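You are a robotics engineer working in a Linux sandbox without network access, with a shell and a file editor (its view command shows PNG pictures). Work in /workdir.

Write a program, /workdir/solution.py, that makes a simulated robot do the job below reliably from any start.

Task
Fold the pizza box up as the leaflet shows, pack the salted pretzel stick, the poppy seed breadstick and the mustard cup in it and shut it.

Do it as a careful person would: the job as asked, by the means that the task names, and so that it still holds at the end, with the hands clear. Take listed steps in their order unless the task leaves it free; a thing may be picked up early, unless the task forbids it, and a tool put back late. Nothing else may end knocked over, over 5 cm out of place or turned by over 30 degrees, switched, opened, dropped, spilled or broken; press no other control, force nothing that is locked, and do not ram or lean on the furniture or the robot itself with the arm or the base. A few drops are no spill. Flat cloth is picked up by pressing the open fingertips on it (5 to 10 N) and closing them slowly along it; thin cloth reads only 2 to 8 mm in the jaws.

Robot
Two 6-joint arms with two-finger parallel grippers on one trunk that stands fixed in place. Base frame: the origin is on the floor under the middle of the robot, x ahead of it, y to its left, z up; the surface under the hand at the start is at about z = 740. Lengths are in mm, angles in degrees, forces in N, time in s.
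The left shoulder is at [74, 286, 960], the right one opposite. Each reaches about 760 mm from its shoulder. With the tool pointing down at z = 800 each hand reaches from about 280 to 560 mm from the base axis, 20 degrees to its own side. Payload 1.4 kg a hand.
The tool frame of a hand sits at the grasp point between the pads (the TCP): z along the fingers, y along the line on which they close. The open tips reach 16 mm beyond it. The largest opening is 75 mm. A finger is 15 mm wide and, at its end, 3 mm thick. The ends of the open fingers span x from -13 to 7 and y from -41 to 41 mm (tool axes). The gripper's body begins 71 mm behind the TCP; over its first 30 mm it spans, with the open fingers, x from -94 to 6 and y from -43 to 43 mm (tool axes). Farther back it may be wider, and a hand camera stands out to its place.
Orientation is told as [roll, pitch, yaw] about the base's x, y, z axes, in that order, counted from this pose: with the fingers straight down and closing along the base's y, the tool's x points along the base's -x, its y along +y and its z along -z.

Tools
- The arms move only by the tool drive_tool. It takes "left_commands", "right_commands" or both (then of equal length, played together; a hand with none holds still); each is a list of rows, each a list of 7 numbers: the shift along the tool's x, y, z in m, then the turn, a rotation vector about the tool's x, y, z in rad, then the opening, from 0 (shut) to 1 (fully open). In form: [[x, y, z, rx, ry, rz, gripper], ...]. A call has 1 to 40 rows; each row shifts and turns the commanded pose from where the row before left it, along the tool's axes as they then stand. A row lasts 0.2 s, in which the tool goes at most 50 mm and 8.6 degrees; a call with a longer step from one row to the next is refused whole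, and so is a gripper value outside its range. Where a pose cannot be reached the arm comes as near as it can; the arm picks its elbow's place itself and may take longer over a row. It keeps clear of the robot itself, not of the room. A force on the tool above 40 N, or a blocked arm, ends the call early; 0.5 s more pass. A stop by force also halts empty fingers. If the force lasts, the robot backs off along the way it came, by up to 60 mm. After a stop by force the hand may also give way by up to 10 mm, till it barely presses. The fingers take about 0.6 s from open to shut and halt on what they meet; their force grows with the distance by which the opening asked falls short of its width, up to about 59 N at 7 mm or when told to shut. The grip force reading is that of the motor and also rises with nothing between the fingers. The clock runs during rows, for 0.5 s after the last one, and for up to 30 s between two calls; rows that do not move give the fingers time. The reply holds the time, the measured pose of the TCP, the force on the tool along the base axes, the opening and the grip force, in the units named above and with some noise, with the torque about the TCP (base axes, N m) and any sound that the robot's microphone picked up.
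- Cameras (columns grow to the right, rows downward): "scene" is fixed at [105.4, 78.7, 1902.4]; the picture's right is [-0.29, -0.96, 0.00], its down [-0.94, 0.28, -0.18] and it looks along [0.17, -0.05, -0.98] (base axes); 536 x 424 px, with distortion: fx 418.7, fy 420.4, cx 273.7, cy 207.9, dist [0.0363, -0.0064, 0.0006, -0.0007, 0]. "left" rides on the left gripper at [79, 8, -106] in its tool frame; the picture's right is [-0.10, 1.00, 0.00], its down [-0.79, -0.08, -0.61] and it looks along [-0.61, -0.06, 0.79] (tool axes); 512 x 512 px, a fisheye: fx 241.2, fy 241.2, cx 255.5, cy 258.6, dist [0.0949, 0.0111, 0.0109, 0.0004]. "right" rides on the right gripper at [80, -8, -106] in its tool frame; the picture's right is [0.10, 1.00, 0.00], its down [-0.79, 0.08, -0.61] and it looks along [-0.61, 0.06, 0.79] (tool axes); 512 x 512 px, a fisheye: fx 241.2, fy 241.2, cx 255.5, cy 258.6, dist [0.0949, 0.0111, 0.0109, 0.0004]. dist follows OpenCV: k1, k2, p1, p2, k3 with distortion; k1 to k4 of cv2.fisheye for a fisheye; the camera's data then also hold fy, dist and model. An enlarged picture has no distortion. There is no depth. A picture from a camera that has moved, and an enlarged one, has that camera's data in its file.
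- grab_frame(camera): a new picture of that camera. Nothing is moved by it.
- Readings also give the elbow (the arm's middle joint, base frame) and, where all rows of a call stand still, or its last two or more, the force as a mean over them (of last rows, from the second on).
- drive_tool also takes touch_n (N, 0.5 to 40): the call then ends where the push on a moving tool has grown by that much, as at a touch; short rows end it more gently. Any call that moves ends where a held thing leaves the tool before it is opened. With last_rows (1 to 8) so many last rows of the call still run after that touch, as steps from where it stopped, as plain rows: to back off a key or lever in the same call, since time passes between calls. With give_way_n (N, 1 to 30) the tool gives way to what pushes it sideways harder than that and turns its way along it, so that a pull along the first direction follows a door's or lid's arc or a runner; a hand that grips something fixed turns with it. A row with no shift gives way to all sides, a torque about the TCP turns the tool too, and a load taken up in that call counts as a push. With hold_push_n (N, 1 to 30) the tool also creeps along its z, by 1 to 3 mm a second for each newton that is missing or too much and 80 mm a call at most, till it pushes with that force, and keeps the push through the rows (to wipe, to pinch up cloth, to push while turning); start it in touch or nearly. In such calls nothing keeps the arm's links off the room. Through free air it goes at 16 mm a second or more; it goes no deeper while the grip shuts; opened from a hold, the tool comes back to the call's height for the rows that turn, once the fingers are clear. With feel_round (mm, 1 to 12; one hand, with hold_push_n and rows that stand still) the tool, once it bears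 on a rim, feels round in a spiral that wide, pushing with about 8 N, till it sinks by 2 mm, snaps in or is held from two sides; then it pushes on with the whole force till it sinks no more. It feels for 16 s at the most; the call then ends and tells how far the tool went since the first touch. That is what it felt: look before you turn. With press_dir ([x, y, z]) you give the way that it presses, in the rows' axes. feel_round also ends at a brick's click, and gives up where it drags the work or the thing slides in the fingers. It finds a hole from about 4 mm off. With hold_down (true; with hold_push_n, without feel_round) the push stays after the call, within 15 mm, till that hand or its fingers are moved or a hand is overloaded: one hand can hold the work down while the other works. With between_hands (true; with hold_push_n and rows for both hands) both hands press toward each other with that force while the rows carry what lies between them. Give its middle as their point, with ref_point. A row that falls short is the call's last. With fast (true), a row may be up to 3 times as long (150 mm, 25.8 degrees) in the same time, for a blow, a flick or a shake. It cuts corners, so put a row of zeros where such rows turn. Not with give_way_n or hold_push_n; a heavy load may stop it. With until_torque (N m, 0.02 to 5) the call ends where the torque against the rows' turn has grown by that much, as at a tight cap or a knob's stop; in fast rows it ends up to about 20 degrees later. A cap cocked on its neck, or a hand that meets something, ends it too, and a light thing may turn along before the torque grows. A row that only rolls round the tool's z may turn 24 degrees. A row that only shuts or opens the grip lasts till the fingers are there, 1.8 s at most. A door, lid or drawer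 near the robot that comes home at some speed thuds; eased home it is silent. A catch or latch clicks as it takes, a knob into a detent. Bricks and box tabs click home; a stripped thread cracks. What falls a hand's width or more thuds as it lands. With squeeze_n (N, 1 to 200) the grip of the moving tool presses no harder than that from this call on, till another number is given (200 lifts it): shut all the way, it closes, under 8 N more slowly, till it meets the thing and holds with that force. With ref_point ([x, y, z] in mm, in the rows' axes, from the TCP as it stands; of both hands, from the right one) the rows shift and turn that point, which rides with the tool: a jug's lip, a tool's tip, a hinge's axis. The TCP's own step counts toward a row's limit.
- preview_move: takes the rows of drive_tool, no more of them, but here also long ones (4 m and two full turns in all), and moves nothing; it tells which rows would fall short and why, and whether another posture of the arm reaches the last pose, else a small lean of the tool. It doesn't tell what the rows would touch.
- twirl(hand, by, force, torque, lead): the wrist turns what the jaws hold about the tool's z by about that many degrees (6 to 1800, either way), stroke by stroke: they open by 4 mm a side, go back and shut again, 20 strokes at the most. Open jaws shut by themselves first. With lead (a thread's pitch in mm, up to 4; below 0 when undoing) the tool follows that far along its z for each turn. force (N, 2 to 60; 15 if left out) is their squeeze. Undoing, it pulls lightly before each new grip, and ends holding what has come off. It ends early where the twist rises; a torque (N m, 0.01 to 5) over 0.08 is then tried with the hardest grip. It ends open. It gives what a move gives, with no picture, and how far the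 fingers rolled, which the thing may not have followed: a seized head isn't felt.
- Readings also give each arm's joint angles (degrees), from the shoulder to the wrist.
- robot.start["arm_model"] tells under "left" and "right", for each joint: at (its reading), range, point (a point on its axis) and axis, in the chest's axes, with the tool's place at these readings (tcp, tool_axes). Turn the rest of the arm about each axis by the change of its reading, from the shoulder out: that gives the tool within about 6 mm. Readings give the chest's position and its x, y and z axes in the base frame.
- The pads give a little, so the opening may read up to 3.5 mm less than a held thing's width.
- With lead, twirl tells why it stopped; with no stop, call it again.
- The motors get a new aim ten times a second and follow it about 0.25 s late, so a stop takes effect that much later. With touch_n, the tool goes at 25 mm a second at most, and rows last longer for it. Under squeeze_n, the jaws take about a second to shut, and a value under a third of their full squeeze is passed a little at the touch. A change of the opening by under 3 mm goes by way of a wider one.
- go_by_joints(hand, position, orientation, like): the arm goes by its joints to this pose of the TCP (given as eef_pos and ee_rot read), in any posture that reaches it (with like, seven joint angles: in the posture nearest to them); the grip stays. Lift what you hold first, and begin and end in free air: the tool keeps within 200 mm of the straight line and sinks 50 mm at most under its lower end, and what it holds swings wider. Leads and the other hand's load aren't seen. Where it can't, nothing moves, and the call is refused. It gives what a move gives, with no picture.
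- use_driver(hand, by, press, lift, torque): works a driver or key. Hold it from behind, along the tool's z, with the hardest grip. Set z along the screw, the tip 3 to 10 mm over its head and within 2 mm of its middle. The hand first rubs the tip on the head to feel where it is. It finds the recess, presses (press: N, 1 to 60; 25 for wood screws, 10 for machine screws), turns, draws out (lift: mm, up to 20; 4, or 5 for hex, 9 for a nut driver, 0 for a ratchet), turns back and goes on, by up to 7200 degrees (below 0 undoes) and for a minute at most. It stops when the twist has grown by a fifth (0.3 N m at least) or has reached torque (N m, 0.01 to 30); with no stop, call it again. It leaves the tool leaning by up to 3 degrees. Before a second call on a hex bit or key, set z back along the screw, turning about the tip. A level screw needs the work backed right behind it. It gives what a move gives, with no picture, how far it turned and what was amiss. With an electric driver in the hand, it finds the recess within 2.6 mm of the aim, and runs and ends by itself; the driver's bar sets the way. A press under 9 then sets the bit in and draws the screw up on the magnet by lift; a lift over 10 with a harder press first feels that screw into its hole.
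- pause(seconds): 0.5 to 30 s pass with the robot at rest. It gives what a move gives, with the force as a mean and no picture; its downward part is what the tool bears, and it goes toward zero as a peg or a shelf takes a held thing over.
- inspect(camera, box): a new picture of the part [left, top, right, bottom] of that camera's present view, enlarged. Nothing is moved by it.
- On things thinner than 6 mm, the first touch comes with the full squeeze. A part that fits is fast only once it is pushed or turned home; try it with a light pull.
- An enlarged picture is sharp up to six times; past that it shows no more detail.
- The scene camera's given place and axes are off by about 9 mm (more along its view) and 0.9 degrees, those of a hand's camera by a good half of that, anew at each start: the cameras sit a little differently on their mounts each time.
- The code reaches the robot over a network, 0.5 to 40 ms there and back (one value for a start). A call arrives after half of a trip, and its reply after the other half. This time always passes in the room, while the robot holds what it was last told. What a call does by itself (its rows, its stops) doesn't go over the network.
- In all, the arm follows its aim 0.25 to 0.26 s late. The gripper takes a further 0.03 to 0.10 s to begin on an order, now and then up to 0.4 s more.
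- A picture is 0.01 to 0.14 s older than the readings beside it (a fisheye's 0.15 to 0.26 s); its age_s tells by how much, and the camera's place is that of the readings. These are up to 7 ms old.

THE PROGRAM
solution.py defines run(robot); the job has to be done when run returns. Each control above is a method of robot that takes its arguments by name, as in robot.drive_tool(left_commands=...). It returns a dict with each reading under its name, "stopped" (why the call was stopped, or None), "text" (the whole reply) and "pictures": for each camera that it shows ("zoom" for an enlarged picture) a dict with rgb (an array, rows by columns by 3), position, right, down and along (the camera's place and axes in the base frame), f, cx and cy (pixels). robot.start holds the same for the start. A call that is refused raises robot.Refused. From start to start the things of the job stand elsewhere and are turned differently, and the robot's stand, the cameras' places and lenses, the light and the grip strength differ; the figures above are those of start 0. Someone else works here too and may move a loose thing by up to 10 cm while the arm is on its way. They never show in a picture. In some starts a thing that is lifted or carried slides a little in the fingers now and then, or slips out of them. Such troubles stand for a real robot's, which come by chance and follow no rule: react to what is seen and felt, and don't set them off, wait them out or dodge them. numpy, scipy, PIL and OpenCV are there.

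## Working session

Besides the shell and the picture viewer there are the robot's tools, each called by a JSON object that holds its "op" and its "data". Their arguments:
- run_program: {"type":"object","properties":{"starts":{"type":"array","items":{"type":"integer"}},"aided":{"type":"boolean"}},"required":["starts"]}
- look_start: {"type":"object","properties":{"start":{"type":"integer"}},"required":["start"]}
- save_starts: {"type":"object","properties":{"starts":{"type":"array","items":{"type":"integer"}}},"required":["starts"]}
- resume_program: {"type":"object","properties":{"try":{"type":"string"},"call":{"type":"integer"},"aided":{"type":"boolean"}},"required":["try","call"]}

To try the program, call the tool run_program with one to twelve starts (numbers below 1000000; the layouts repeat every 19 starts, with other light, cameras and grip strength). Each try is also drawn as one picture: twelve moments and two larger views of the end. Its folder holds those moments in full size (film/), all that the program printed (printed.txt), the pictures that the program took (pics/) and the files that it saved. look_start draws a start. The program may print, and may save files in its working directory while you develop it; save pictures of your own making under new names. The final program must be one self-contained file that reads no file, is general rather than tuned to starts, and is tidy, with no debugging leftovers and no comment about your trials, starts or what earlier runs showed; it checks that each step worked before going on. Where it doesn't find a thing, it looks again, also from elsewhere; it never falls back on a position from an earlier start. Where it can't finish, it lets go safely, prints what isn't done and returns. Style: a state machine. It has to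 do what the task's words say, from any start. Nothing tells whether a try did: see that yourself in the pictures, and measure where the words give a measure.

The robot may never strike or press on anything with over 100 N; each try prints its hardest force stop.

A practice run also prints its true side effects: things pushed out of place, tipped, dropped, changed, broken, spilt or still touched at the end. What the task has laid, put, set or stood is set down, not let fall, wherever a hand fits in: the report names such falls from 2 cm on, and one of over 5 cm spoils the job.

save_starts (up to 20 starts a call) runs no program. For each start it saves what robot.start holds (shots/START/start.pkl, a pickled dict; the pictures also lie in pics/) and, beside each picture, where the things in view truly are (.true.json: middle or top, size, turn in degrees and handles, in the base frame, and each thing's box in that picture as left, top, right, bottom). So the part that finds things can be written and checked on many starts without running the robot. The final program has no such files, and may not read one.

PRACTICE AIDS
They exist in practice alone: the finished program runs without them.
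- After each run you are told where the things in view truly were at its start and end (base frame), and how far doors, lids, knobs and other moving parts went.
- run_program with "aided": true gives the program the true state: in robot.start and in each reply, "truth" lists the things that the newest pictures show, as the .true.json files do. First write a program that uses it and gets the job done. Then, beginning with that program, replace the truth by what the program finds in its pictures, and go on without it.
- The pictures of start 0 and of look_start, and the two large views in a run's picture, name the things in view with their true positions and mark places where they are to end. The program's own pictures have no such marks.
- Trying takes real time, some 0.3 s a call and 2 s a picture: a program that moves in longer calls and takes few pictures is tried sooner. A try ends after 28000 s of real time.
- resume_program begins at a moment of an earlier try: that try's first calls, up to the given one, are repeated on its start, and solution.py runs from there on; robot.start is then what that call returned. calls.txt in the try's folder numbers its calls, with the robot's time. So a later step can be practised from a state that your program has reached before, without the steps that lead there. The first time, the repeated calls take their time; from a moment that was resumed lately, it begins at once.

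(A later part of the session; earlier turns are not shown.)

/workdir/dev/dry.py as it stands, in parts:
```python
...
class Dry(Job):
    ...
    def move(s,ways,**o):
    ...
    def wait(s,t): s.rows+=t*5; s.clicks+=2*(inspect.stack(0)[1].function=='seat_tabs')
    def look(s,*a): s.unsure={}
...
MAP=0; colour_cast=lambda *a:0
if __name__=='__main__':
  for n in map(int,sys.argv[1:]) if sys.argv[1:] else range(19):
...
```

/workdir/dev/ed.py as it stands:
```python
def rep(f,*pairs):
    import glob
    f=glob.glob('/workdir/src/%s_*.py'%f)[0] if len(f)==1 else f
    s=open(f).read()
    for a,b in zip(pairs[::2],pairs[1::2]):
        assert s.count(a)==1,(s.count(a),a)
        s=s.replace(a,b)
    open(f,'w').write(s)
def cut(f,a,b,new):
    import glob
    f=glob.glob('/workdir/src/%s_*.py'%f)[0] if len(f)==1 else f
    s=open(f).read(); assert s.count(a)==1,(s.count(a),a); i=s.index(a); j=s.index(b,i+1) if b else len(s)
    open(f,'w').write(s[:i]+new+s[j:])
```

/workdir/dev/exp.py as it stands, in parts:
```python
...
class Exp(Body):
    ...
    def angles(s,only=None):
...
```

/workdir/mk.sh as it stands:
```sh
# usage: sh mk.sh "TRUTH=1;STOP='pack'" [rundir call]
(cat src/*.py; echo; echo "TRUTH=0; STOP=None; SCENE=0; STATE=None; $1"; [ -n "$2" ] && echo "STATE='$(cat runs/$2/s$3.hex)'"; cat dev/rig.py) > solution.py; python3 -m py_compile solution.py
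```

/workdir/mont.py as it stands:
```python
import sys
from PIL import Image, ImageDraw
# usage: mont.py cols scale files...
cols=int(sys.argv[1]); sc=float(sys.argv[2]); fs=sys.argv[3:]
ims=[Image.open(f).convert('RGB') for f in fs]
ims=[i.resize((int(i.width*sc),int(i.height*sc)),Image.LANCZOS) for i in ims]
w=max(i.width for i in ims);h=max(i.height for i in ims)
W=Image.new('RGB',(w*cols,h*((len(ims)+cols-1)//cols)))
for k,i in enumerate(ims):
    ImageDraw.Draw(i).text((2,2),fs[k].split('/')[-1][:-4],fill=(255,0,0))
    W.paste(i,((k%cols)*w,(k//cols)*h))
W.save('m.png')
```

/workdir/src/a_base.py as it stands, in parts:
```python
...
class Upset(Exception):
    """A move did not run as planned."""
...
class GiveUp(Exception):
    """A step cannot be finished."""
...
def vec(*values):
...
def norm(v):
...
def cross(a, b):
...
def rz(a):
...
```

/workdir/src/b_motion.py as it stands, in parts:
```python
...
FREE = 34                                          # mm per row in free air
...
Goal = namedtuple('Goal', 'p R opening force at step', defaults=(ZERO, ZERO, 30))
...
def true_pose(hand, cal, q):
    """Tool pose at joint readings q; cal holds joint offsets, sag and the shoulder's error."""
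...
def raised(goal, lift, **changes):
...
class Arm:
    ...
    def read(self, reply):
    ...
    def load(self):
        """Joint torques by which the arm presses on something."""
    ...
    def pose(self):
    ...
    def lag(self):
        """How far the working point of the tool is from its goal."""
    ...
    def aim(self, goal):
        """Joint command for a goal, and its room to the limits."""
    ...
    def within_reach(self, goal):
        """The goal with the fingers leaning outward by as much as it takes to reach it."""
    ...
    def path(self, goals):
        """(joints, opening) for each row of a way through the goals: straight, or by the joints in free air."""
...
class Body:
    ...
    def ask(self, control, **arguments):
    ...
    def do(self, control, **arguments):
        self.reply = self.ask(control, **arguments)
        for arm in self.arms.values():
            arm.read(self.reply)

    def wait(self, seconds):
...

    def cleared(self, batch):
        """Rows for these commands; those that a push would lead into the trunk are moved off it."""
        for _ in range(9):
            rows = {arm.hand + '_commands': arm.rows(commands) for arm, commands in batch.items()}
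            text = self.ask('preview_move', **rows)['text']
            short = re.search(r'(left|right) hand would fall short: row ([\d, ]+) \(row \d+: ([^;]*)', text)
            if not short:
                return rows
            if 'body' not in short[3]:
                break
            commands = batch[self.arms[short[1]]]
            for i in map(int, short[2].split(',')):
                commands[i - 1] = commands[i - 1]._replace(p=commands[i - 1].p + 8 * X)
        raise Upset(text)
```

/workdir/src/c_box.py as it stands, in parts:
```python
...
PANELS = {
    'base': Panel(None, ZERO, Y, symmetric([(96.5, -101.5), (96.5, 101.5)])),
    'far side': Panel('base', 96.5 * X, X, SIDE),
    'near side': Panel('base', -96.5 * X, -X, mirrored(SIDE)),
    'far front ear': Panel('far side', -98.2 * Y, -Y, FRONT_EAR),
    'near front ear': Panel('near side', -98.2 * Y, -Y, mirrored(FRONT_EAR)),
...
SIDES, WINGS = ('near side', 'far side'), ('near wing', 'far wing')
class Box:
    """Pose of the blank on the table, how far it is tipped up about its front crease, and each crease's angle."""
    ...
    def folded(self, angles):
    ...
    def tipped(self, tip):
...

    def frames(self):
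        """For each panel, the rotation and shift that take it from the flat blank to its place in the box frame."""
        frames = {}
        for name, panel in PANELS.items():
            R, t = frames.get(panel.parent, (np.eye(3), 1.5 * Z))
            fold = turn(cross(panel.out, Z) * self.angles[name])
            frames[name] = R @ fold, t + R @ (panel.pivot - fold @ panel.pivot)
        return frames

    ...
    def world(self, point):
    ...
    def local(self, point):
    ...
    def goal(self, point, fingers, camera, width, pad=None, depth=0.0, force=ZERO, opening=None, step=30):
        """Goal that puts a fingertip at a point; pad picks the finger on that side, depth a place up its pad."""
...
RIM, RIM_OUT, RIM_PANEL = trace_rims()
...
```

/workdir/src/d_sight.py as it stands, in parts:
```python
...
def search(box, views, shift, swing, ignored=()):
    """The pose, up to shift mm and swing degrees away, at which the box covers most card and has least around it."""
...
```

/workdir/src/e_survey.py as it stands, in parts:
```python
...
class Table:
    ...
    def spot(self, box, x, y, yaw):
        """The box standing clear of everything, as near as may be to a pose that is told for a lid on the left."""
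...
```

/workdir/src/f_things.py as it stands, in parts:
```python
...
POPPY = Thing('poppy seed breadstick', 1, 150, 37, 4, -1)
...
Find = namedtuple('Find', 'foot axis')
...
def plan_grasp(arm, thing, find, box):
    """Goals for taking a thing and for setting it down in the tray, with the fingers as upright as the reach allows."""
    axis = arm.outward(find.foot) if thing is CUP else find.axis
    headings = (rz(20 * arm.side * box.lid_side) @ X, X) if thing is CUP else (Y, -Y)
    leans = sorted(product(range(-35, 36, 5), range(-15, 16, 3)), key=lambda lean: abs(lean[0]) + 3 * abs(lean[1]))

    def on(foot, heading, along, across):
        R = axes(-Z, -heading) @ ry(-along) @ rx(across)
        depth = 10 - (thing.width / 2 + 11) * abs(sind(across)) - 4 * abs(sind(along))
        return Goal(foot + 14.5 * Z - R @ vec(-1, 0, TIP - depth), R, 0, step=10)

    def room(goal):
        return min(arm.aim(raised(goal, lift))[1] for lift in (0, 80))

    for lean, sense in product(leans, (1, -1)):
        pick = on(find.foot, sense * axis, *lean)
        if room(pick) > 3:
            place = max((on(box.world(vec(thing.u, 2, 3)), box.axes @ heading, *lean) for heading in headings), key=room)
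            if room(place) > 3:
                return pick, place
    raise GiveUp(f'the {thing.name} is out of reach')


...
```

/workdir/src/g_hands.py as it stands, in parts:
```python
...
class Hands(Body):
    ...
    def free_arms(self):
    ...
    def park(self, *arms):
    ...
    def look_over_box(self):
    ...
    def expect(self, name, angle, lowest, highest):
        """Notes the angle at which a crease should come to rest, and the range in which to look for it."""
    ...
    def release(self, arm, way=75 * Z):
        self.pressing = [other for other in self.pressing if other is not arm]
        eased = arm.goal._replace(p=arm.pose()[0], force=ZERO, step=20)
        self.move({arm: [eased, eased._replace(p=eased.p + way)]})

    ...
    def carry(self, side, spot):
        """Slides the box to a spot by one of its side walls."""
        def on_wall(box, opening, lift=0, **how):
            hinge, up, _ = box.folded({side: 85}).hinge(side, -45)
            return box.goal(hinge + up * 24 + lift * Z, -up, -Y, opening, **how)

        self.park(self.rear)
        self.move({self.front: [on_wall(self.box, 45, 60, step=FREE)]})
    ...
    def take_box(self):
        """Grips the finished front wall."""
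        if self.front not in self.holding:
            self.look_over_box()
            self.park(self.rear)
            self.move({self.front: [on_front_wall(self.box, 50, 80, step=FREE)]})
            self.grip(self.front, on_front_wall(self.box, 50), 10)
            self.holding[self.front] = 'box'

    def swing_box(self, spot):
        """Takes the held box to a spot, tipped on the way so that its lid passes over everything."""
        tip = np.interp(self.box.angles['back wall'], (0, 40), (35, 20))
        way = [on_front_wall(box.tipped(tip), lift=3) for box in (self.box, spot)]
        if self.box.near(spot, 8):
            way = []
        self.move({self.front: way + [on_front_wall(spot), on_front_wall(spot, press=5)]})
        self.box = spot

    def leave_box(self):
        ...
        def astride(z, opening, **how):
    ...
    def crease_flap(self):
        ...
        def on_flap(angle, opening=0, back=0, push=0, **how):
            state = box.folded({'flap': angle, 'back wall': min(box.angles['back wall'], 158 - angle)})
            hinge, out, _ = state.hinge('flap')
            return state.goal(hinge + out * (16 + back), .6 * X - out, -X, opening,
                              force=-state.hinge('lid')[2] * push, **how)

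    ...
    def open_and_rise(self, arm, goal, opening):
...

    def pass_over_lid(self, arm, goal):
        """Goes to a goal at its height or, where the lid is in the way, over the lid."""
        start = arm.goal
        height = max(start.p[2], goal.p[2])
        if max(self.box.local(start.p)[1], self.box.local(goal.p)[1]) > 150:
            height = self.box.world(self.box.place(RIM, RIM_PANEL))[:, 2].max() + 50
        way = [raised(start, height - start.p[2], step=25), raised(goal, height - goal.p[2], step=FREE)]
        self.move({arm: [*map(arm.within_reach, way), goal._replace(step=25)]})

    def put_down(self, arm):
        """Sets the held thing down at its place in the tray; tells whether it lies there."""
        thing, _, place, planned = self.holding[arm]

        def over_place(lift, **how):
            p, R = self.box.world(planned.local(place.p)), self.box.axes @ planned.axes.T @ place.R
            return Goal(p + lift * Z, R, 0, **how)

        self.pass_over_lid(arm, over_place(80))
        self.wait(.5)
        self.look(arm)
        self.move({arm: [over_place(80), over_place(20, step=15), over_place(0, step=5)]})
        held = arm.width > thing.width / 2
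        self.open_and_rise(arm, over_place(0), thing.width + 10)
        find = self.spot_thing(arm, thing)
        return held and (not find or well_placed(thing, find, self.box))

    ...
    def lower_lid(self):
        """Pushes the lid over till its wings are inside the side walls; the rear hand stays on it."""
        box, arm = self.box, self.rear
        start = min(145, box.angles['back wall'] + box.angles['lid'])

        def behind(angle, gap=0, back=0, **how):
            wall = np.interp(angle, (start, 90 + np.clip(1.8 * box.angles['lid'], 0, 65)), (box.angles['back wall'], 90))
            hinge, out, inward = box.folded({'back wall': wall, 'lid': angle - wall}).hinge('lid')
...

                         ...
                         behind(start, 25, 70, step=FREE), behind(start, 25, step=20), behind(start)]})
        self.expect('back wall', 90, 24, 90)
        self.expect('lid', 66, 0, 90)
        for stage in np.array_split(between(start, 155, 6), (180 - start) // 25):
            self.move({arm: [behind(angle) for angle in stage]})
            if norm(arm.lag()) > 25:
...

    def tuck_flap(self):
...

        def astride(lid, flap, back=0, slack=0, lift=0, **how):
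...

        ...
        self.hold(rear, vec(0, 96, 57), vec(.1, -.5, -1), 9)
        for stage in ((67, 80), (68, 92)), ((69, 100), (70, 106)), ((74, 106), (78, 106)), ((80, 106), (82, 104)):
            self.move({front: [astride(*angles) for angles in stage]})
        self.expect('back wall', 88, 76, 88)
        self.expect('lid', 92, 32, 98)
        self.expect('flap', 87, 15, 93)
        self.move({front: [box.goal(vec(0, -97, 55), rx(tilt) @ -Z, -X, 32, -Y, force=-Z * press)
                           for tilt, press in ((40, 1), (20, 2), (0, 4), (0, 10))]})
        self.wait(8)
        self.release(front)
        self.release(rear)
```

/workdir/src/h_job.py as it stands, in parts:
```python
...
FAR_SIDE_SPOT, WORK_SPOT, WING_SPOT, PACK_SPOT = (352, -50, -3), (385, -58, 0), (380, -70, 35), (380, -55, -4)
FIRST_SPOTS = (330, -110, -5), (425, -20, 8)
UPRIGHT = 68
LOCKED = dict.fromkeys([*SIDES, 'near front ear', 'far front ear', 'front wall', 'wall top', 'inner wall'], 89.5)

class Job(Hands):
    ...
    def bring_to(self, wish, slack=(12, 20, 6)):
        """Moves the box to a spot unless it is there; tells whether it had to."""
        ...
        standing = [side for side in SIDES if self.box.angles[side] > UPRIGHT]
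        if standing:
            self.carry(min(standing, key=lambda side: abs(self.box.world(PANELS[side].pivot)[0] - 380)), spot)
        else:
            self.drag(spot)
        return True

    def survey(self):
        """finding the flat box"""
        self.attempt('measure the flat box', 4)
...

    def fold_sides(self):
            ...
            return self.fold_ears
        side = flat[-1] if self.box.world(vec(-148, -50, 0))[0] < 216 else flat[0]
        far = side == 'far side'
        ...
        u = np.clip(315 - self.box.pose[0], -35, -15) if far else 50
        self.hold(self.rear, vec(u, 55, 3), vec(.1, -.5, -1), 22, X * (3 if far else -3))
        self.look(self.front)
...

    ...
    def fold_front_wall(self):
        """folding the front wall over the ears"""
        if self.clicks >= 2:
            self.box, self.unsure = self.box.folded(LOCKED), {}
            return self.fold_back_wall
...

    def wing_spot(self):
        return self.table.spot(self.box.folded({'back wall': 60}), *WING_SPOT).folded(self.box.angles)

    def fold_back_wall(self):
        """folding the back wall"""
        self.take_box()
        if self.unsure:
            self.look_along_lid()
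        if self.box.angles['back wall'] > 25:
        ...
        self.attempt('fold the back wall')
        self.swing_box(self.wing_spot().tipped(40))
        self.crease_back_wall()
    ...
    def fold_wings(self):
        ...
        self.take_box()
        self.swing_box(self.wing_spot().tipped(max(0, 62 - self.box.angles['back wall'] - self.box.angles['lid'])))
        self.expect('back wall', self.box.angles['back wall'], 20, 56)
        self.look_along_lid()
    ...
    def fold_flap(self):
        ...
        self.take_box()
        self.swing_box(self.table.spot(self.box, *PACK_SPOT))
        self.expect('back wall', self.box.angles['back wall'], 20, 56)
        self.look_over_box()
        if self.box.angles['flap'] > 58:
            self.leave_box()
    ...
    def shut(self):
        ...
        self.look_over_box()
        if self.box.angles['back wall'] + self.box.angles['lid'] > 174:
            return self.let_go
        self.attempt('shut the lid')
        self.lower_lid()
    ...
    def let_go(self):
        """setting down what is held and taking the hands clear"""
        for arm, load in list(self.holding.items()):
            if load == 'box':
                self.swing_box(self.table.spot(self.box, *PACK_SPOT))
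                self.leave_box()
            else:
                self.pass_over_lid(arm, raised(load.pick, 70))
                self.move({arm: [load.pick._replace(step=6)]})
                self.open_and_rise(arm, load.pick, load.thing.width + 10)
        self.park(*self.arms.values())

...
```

```bash
cd /workdir && P=runs/084_start29/pics; python3 mont.py 2 .8 $P/555_right.png $P/567_right.png; cat > t.py <<'E'
exec(open('dev/dry.py').read())
d=Dry(10); st=pickle.loads(bytes.fromhex(open(sorted(glob.glob('runs/084_start29/s50*.hex'))[0]).read()))
for h,a in d.arms.items(): a.__dict__.update(st[h]); a.goal=Goal(*st[h]['goal'])
d.box=Box(*st['box']); arm=d.arms['right']
pick,place=plan_grasp(arm,POPPY,Find(vec(598,-407.8,752),rz(108)@X),d.box)
print(pick.R.round(2),place.R.round(2),sep='\n')
arm.goal=raised(pick,70)
def mv(w,**k):
    for q,_ in arm.path(w[arm]):
        p,R=true_pose('right',arm.cal,q); ax=R@pick.R.T@rz(108)@X
        print(q.round(),d.box.local(p).round(),round(np.degrees(np.arcsin(ax[2]))))
d.move=mv
d.pass_over_lid(arm,raised(place,80))
E
python3 t.py
```

```text
0 629 {'sight_from r': (0, [11, -14, 115, 63, 19, 118])}
1 590 {'sight_from r': (-2, [9, -14, 115, 63, 20, 118])}
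2 618 {}
3 588 {}
4 611 {'sight_from r': (-2, [9, -14, 115, 63, 20, 118])}
5 622 {}
6 618 {}
7 598 {}
8 606 {}
9 625 {}
10 626 {}
11 609 {}
12 605 {}
13 622 {'sight_from r': (-2, [9, -14, 115, 63, 20, 118])}
14 591 {'sight_from r': (-2, [9, -14, 115, 63, 20, 118])}
15 621 {'sight_from l': (-2, [-9, -14, 115, 63, -20, -118])}
16 623 {}
17 607 {}
18 607 {}
[[ 0.3 -0.9  0.1]
 [-0.8 -0.3 -0.5]
 [ 0.5  0.  -0.9]]
[[ 0.1  1.   0. ]
 [ 0.9 -0.1  0.5]
 [ 0.5  0.  -0.9]]
[  1.  59.  59.  55. -29. 113.] [ 241. -330.  104.] 0
[  1.  57.  61.  54. -27. 105.] [ 233. -321.  101.] 2
[  2.  56.  63.  53. -25.  97.] [ 224. -312.   97.] 5
[  3.  55.  65.  52. -23.  90.] [ 215. -303.   94.] 8
[  3.  54.  67.  51. -22.  82.] [ 206. -293.   89.] 11
[  4.  53.  69.  50. -20.  74.] [ 197. -282.   85.] 15
[  5.  51.  71.  49. -18.  66.] [ 187. -270.   81.] 19
[  5.  50.  73.  48. -16.  58.] [ 177. -258.   77.] 23
[  6.  49.  75.  47. -14.  50.] [ 167. -245.   73.] 27
[  7.  48.  78.  45. -12.  42.] [ 157. -232.   70.] 30
[  7.  47.  80.  44. -10.  35.] [ 147. -218.   67.] 34
[ 8. 46. 82. 43. -8. 27.] [ 137. -204.   64.] 37
[ 9. 44. 84. 42. -6. 19.] [ 128. -189.   62.] 39
[ 9. 43. 86. 41. -4. 11.] [ 118. -175.   61.] 41
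[10. 42. 88. 40. -2.  3.] [ 109. -160.   60.] 42
[11. 41. 90. 39. -0. -5.] [ 100. -145.   60.] 42
[ 11.  40.  92.  38.   2. -13.] [  91. -130.   61.] 41
[ 12.  39.  94.  37.   4. -20.] [  83. -116.   62.] 39
[ 13.  37.  96.  36.   5. -28.] [  74. -102.   64.] 37
[ 14.  36.  99.  35.   7. -36.] [ 66. -89.  67.] 34
[ 14.  35. 101.  34.   9. -44.] [ 59. -76.  70.] 30
[ 15.  34. 103.  32.  11. -52.] [ 52. -64.  74.] 26
[ 16.  33. 105.  31.  13. -60.] [ 45. -53.  77.] 23
[ 16.  32. 107.  30.  15. -68.] [ 38. -43.  81.] 19
[ 17.  30. 109.  29.  17. -76.] [ 32. -34.  86.] 15
[ 18.  29. 111.  28.  19. -83.] [ 25. -25.  90.] 11
[ 18.  28. 113.  27.  21. -91.] [ 19. -18.  94.] 8
[ 19.  27. 115.  26.  23. -99.] [ 13. -11.  98.] 5
[  20.   26.  117.   25.   25. -107.] [  7.  -6. 101.] 2
[  20.   25.  120.   24.   27. -115.] [  1.  -1. 104.] 0
[  20.   25.  120.   24.   27. -115.] [  1.  -1. 104.] 0
```

View /workdir/m.png

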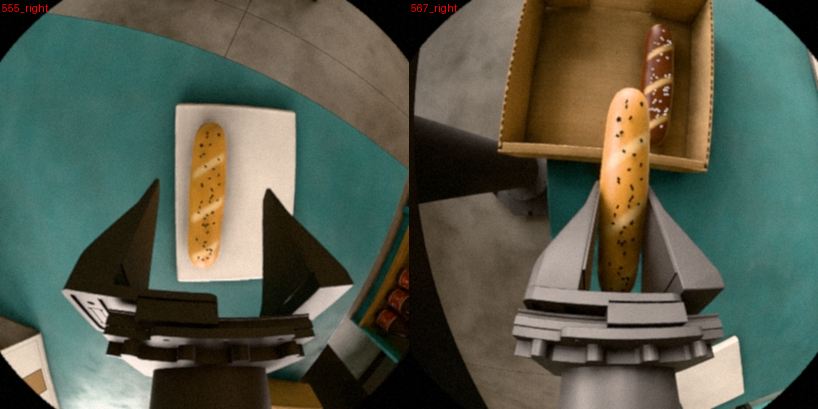

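```bash
cd /workdir && cat > e.py <<'E'
exec(open('dev/ed.py').read())
rep('b',"""                for arm in self.arms.values():
                    arm.adrift = True
""","""                for arm in self.arms.values() if self.reply['stopped'] else batch:
                    arm.adrift = True
""")
cut('b','    def cleared(self, batch):',None,'''    def cleared(self, batch):
        """Rows for these commands; those that would come too near the trunk are moved off it."""
        def rows(margin):
            return {arm.hand + '_commands': arm.rows([each._replace(p=each.p - margin * X) for each in commands])
                    for arm, commands in batch.items()}

        for _ in range(12):
            text = self.ask('preview_move', **rows(5))['text']
            short = re.search(r'(left|right) hand would fall short: row ([\\d, ]+) \\(row \\d+: ([^;]*)', text)
            if not short:
                return rows(0)
            if 'body' not in short[3]:
                break
            commands = batch[self.arms[short[1]]]
            for i in map(int, short[2].split(',')):
                commands[i - 1] = commands[i - 1]._replace(p=commands[i - 1].p + 6 * X)
        raise Upset(text)


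''')
rep('g',"eased, eased._replace(p=eased.p + way)]","eased, arm.within_reach(eased._replace(p=eased.p + way))]",
"""            return box.goal(hinge + up * 24 + lift * Z, -up, -Y, opening, **how)

        self.park(self.rear)""","""            return box.goal(hinge + up * 24 + lift * Z, Y * (.5 if side == 'far side' else .1) - up, -Y, opening, **how)

        self.park(self.rear)""",
'''        """Takes the held box to a spot, tipped on the way so that its lid passes over everything."""
        tip = np.interp(self.box.angles['back wall'], (0, 40), (35, 20))
''','''        """Takes the held box to a spot, tipped on the way so that its lid passes over everything."""
''',"def swing_box(self, spot):","def swing_box(self, spot, tip):",
"""        self.pass_over_lid(arm, over_place(80))
        self.wait(.5)
        self.look(arm)
""","""        self.ferry(arm, raised(place, 80))
        self.wait(.5)
        self.look(arm)
        if min(arm.aim(over_place(lift))[1] for lift in (0, 80)) < -1:
            self.put_back(arm)
            return False
""")
cut('g','    def pass_over_lid(self, arm, goal):','    def put_down','''    def ferry(self, arm, goal):
        """Takes the held thing to a goal, above the walls and, where it is in the way, the lid."""
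        start, way = arm.goal, []
        height = max(start.p[2], goal.p[2])
        if max(self.box.local(start.p)[1], self.box.local(goal.p)[1]) > 150:
            height = self.box.world(self.box.place(RIM, RIM_PANEL))[:, 2].max() + 50
        first, last = (arm.within_reach(raised(end, height - end.p[2], step=25)) for end in (start, goal))
        for q in np.linspace(arm.aim(first)[0], arm.aim(last)[0], 6)[1:]:
            p, R = true_pose(arm.hand, arm.cal, q)
            dip = self.holding[arm].thing.length / 2 * norm(cross(R @ goal.R[2], Z))
            way.append(arm.within_reach(Goal(vec(*p[:2], height + dip), R, 0, step=FREE)))
        self.move({arm: [first, *way, goal._replace(step=25)]})

    def put_back(self, arm):
        thing, pick, *_ = self.holding[arm]
        self.ferry(arm, raised(pick, 70))
        self.move({arm: [pick._replace(step=6)]})
        self.open_and_rise(arm, pick, thing.width + 10)

''')
cut('f','    for lean, sense in product(leans, (1, -1)):',"    raise GiveUp(f'the {thing.name} is out",'''    for lean in leans:
        pick = max((on(find.foot, heading, *lean) for heading in (axis, -axis)), key=room)
        place = max((on(box.world(vec(thing.u, 2, 3)), box.axes @ heading, *lean) for heading in headings), key=room)
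        if min(room(pick), room(place)) > 3:
            return pick, place
''')
rep('h',"vec(u, 55, 3), vec(.1, -.5, -1), 22","vec(u, 55, 3), vec(.1, -.5 if far else -.62, -1), 22",
"[0] < 216","[0] < 228",
"self.swing_box(self.wing_spot().tipped(40))","self.swing_box(self.wing_spot().tipped(40), 35)",
"""        self.swing_box(self.wing_spot().tipped(max(0, 62 - self.box.angles['back wall'] - self.box.angles['lid'])))
""","""        self.swing_box(self.wing_spot().tipped(max(0, 62 - self.box.lid_angle())), 22)
""",
"""        self.swing_box(self.table.spot(self.box, *PACK_SPOT))
        self.expect""","""        self.swing_box(self.table.spot(self.box, *PACK_SPOT), 0 if self.packed else 22)
        self.expect""",
"""        self.look_over_box()
        self.park(*self.free_arms())
        if not self.holding:
""","""        self.look_over_box()
        if not self.holding and self.bring_to(PACK_SPOT, (25, 40, 10)):
            return self.pack
        self.park(*self.free_arms())
        if not self.holding:
""",
"""        if standing:
            self.carry(min(standing, key=lambda side: abs(self.box.world(PANELS[side].pivot)[0] - 380)), spot)
""","""        if self.clicks:
            self.take_box()
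            self.swing_box(spot, 0)
            self.leave_box()
        elif standing:
            self.carry(standing[-1 if self.box.pose[0] < 335 else 0], spot)
""",
"""        if self.box.angles['back wall'] + self.box.angles['lid'] > 174:
            return self.let_go
""","""        if self.box.lid_angle() > 174:
            return self.let_go
        if self.box.angles['flap'] < FLAP_FOLDED:
            return self.fold_flap
        if self.bring_to(PACK_SPOT, (25, 40, 10)):
            return self.shut
""","['flap'] > 58:","['flap'] >= FLAP_FOLDED:","UPRIGHT = 68\n","UPRIGHT, FLAP_FOLDED = 68, 58\n",
"""        for arm, load in list(self.holding.items()):
            if load == 'box':
                self.swing_box(self.table.spot(self.box, *PACK_SPOT))
                self.leave_box()
            else:
                self.pass_over_lid(arm, raised(load.pick, 70))
                self.move({arm: [load.pick._replace(step=6)]})
                self.open_and_rise(arm, load.pick, load.thing.width + 10)
""","""        for arm in self.pressing[::-1]:
            self.release(arm)
        if self.holding.get(self.front) == 'box':
            self.park(self.rear)
            self.set_box_down()
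            self.leave_box()
        for arm in list(self.holding):
            self.put_back(arm)
""",
"""        self.swing_box(self.table.spot(self.box, *PACK_SPOT), 0 if self.packed else 22)
""","""        self.set_box_down()
""","""    def survey(self):
""","""    def wing_spot(self):
        return self.table.spot(self.box.folded({'back wall': 60}), *WING_SPOT).folded(self.box.angles)

    def set_box_down(self):
        self.swing_box(self.table.spot(self.box, *PACK_SPOT), self.box.tip and 22)

    def survey(self):
""","""    def wing_spot(self):
        return self.table.spot(self.box.folded({'back wall': 60}), *WING_SPOT).folded(self.box.angles)

    def fold_back_wall""","    def fold_back_wall","        if self.clicks:\n","        if self.clicks >= 2:\n")
rep('c',"    def frames(self):","""    def lid_angle(self):
        return self.angles['back wall'] + self.angles['lid']

    def frames(self):""")
rep('g',"start = min(145, box.angles['back wall'] + box.angles['lid'])","start = min(145, box.lid_angle())",
"""            state = box.folded({'flap': angle, 'back wall': min(box.angles['back wall'], 158 - angle)})
""","""            share = min(1, (158 - angle) / box.lid_angle())
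            state = box.folded({'flap': angle, **{name: box.angles[name] * share for name in ('back wall', 'lid')}})
""")
rep('dev/dry.py',"if __name__=='__main__':","if 'dry' in sys.argv[0]:")
E
python3 e.py && python3 dev/dry.py 2>&1 | grep -v "{}" | cut -c1-200; for r in 083_start19 083_start20 083_start23 083_start25 083_start27 084_start26 084_start34; do echo $r; grep -E "tuck_fl" runs/$r/log.txt | cut -c14-110; done; grep -h -o -E " H[0-9]+" runs/08[34]*/log.txt | sort | uniq -c | sort -k2.2n | tail -8
```

```text
0 631 {'sight_from r': (0, [11, -14, 115, 63, 19, 118])}
1 592 {'sight_from r': (-2, [9, -14, 115, 63, 20, 118])}
4 608 {'sight_from r': (-2, [9, -14, 115, 63, 20, 118])}
13 624 {'sight_from r': (-2, [9, -14, 115, 63, 20, 118])}
14 592 {'sight_from r': (-2, [9, -14, 115, 63, 20, 118])}
15 624 {'sight_from l': (-2, [-9, -14, 115, 63, -20, -118])}
083_start19
 r(0 -74 113) L(0 2 3) F(0 0 1) w45.2 
 r(0 -73 106) L(0 2 2) F(0 2 -1) w39.2 flap=88 lid=70
 r(0 -69 96) L(0 0 5) F(0 2 -1) w34.4 flap=108 lid=72
 r(0 -72 74) L(0 -2 3) F(0 2 0) w34.4 lid=81 bw=88
 r(0 -73 64) L(0 -3 1) F(0 2 -1) w37.6 flap=105 lid=85
 r(2 -96 54) L(-2 -1 1) F(0 0 -10) w31.6 flap=88 lid=92
083_start20
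 r(-2 -75 115) L(2 3 1) F(0 0 0) w44.9 
 r(-2 -72 109) L(2 2 -1) F(0 2 -2) w39.3 bw=88 lid=71 flap=84 box=(397, -57, -4, 0)
 r(-3 -70 101) L(3 1 1) F(0 3 -2) w34.6 bw=86 nbe=89 lid=76 fbe=89 flap=97
 r(-2 -74 77) L(2 0 0) F(0 3 -1) w34.6 lid=82 flap=99
 r(-3 -75 65) L(3 -1 -1) F(0 3 -1) w34.6 lid=85
 r(-1 -102 52) L(1 5 3) F(-1 0 -8) w31.4 bw=88 lid=93 flap=87
083_start23
 r(-1 -75 112) L(1 3 5) F(0 0 1) w44.5 lid=67
 r(-1 -74 104) L(1 4 4) F(0 2 0) w38.7 flap=87 lid=71
 r(-1 -70 96) L(1 1 5) F(0 3 -1) w34.4 flap=102 lid=75 bw=87
 r(-1 -74 73) L(1 0 4) F(0 3 0) w34.4 lid=83 fbe=89
 r(-1 -75 63) L(1 -1 2) F(0 3 -1) w34.4 lid=86
 r(1 -91 47) L(-1 -6 8) F(0 -1 -6) w32.0 flap=85 lid=94 fs=90
083_start25
 r(-3 -74 115) L(3 2 2) F(0 0 1) w44.4 
 r(-3 -71 108) L(3 1 0) F(0 1 0) w39.2 bw=87 lid=72 flap=86
 r(-3 -69 100) L(3 0 2) F(0 2 0) w37.6 nbe=89 lid=76 flap=98 fbe=89
 r(-3 -73 77) L(3 -1 0) F(0 3 -1) w31.9 lid=82 flap=105 box=(393, -64, -6, 0)
 r(-4 -73 67) L(4 -3 -2) F(0 2 -1) w35.4 lid=85
 r(0 -96 55) L(0 -1 0) F(0 0 -9) w32.3 lid=92 flap=87
083_start27
 r(-2 -75 115) L(2 3 2) F(0 0 1) w44.5 
 r(-3 -74 107) L(3 4 1) F(0 2 0) w39.0 lid=70 flap=87
 r(-3 -72 98) L(3 3 4) F(0 3 -1) w34.2 nbe=89 bw=86 lid=77 fbe=89 flap=97
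 r(-3 -75 76) L(3 1 1) F(0 3 -1) w34.2 lid=82 flap=101
 r(-3 -75 66) L(3 -1 -1) F(0 3 -1) w35.5 lid=85 flap=103
 r(-2 -96 56) L(2 -1 -1) F(0 0 -9) w31.4 bw=88 lid=92 flap=87
084_start26
 l(0 -76 115) L(0 4 2) F(0 0 0)1 w44.8 
 l(-1 -73 107) L(1 2 1) F(0 2 -1)3 w39.1 H10 lid=70 flap=87
 l(-1 -70 97) L(1 1 5) F(0 2 0)2 w34.6 H12 lid=76 flap=99 bw=86 fbe=91
 l(-1 -74 77) L(1 0 1) F(0 3 -1)6 w34.6 H9 lid=82 flap=101 fbe=89
 l(-1 -75 65) L(1 -1 0) F(0 3 -1)2 w34.6 H10 lid=85
 l(0 -94 55) L(0 -2 0) F(0 0 -10)12 w31.2 H10 lid=92 flap=87 bw=88
084_start34
 l(-1 -75 116) L(1 3 1) F(0 0 0)7 w44.9 
 l(-1 -71 109) L(1 1 0) F(0 2 -1)3 w38.9 H9 flap=88 lid=70
 l(-2 -69 100) L(2 0 2) F(0 3 -1)2 w34.0 H10 flap=99 lid=75 bw=86 fbe=89
 l(-1 -73 78) L(1 -1 -1) F(0 3 -1)3 w34.0 H10 flap=102 lid=81
 l(-2 -73 67) L(2 -3 -2) F(0 2 -1)2 w35.3 H11 lid=84
 l(1 -102 53) L(-1 5 2) F(0 1 -8)11 w31.9 H8 flap=86 lid=93 bw=88
     13  H17
     15  H22
     15  H23
     16  H18
     35  H15
     40  H14
     42  H21
     76  H20
```

```bash
cd /workdir && cat > e.py <<'E'
exec(open('dev/ed.py').read())
rep('g',"""        for stage in ((67, 80), (68, 92)), ((69, 100), (70, 106)), ((74, 106), (78, 106)), ((80, 106), (82, 104)):
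            self.move({front: [astride(*angles) for angles in stage]})
        self.expect('back wall', 88, 76, 88)
        self.expect('lid', 92, 32, 98)
        self.expect('flap', 87, 15, 93)
""","""        for name in 'flap', *WINGS:
            self.expect(name, 87, 15, 93)
        for stage in ((67, 80), (68, 92)), ((69, 100), (70, 106)), ((74, 106), (78, 106)), ((80, 106), (82, 104)):
            self.move({front: [astride(*angles) for angles in stage]})
        if front.lag()[2] < -11:
            raise Upset('the flap does not go in')
""","""        self.wait(8)
        self.release(front)
""","""        self.wait(8)
        self.box = box.folded({'back wall': 88, 'lid': 92, 'flap': 87})
        self.release(front)
""","""        self.expect('back wall', 90, 24, 90)
        self.expect('lid', 66, 0, 90)
""","""        self.expect('back wall', 47, 22, 88)
        self.expect('lid', 38, 2, 92)
""")
rep('h',"""        if self.box.lid_angle() > 174:
            return self.let_go
        if self.box.angles['flap'] < FLAP_FOLDED:
            return self.fold_flap
""","""        flap_out = self.box.angles['flap'] < FLAP_FOLDED
        wing_out = min(self.box.angles[wing] for wing in WINGS) < UPRIGHT
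        if self.box.lid_angle() > 174:
            if flap_out or wing_out:
                raise GiveUp('a wing or the flap is outside the walls')
            return self.let_go
        if flap_out or wing_out:
            return self.fold_wings if wing_out else self.fold_flap
""")
E
python3 e.py && python3 dev/dry.py 3 7 && sh mk.sh "SCENE=1" && grep -h -o -E " H[0-9]+" runs/08[34]*/log.txt | tr -d ' H' | sort -n | uniq -c | tail -5; grep -h -E " hold " runs/084*/log.txt | grep -o -E "\)[0-9]+ w" | tr -d ') w' | sort -n | tail -5 | tr '\n' ' '
```

```text
3 588 {'tuck_flap r': (-25, [38, 55, 22, 88, -12, -43]), 'path tuck_flap': 1}
7 600 {'tuck_flap l': (-25, [-38, 55, 22, 88, 12, 43]), 'path tuck_flap': 1}
     15 22
     15 23
     10 24
      2 25
      1 26
24 24 25 25 27 
```

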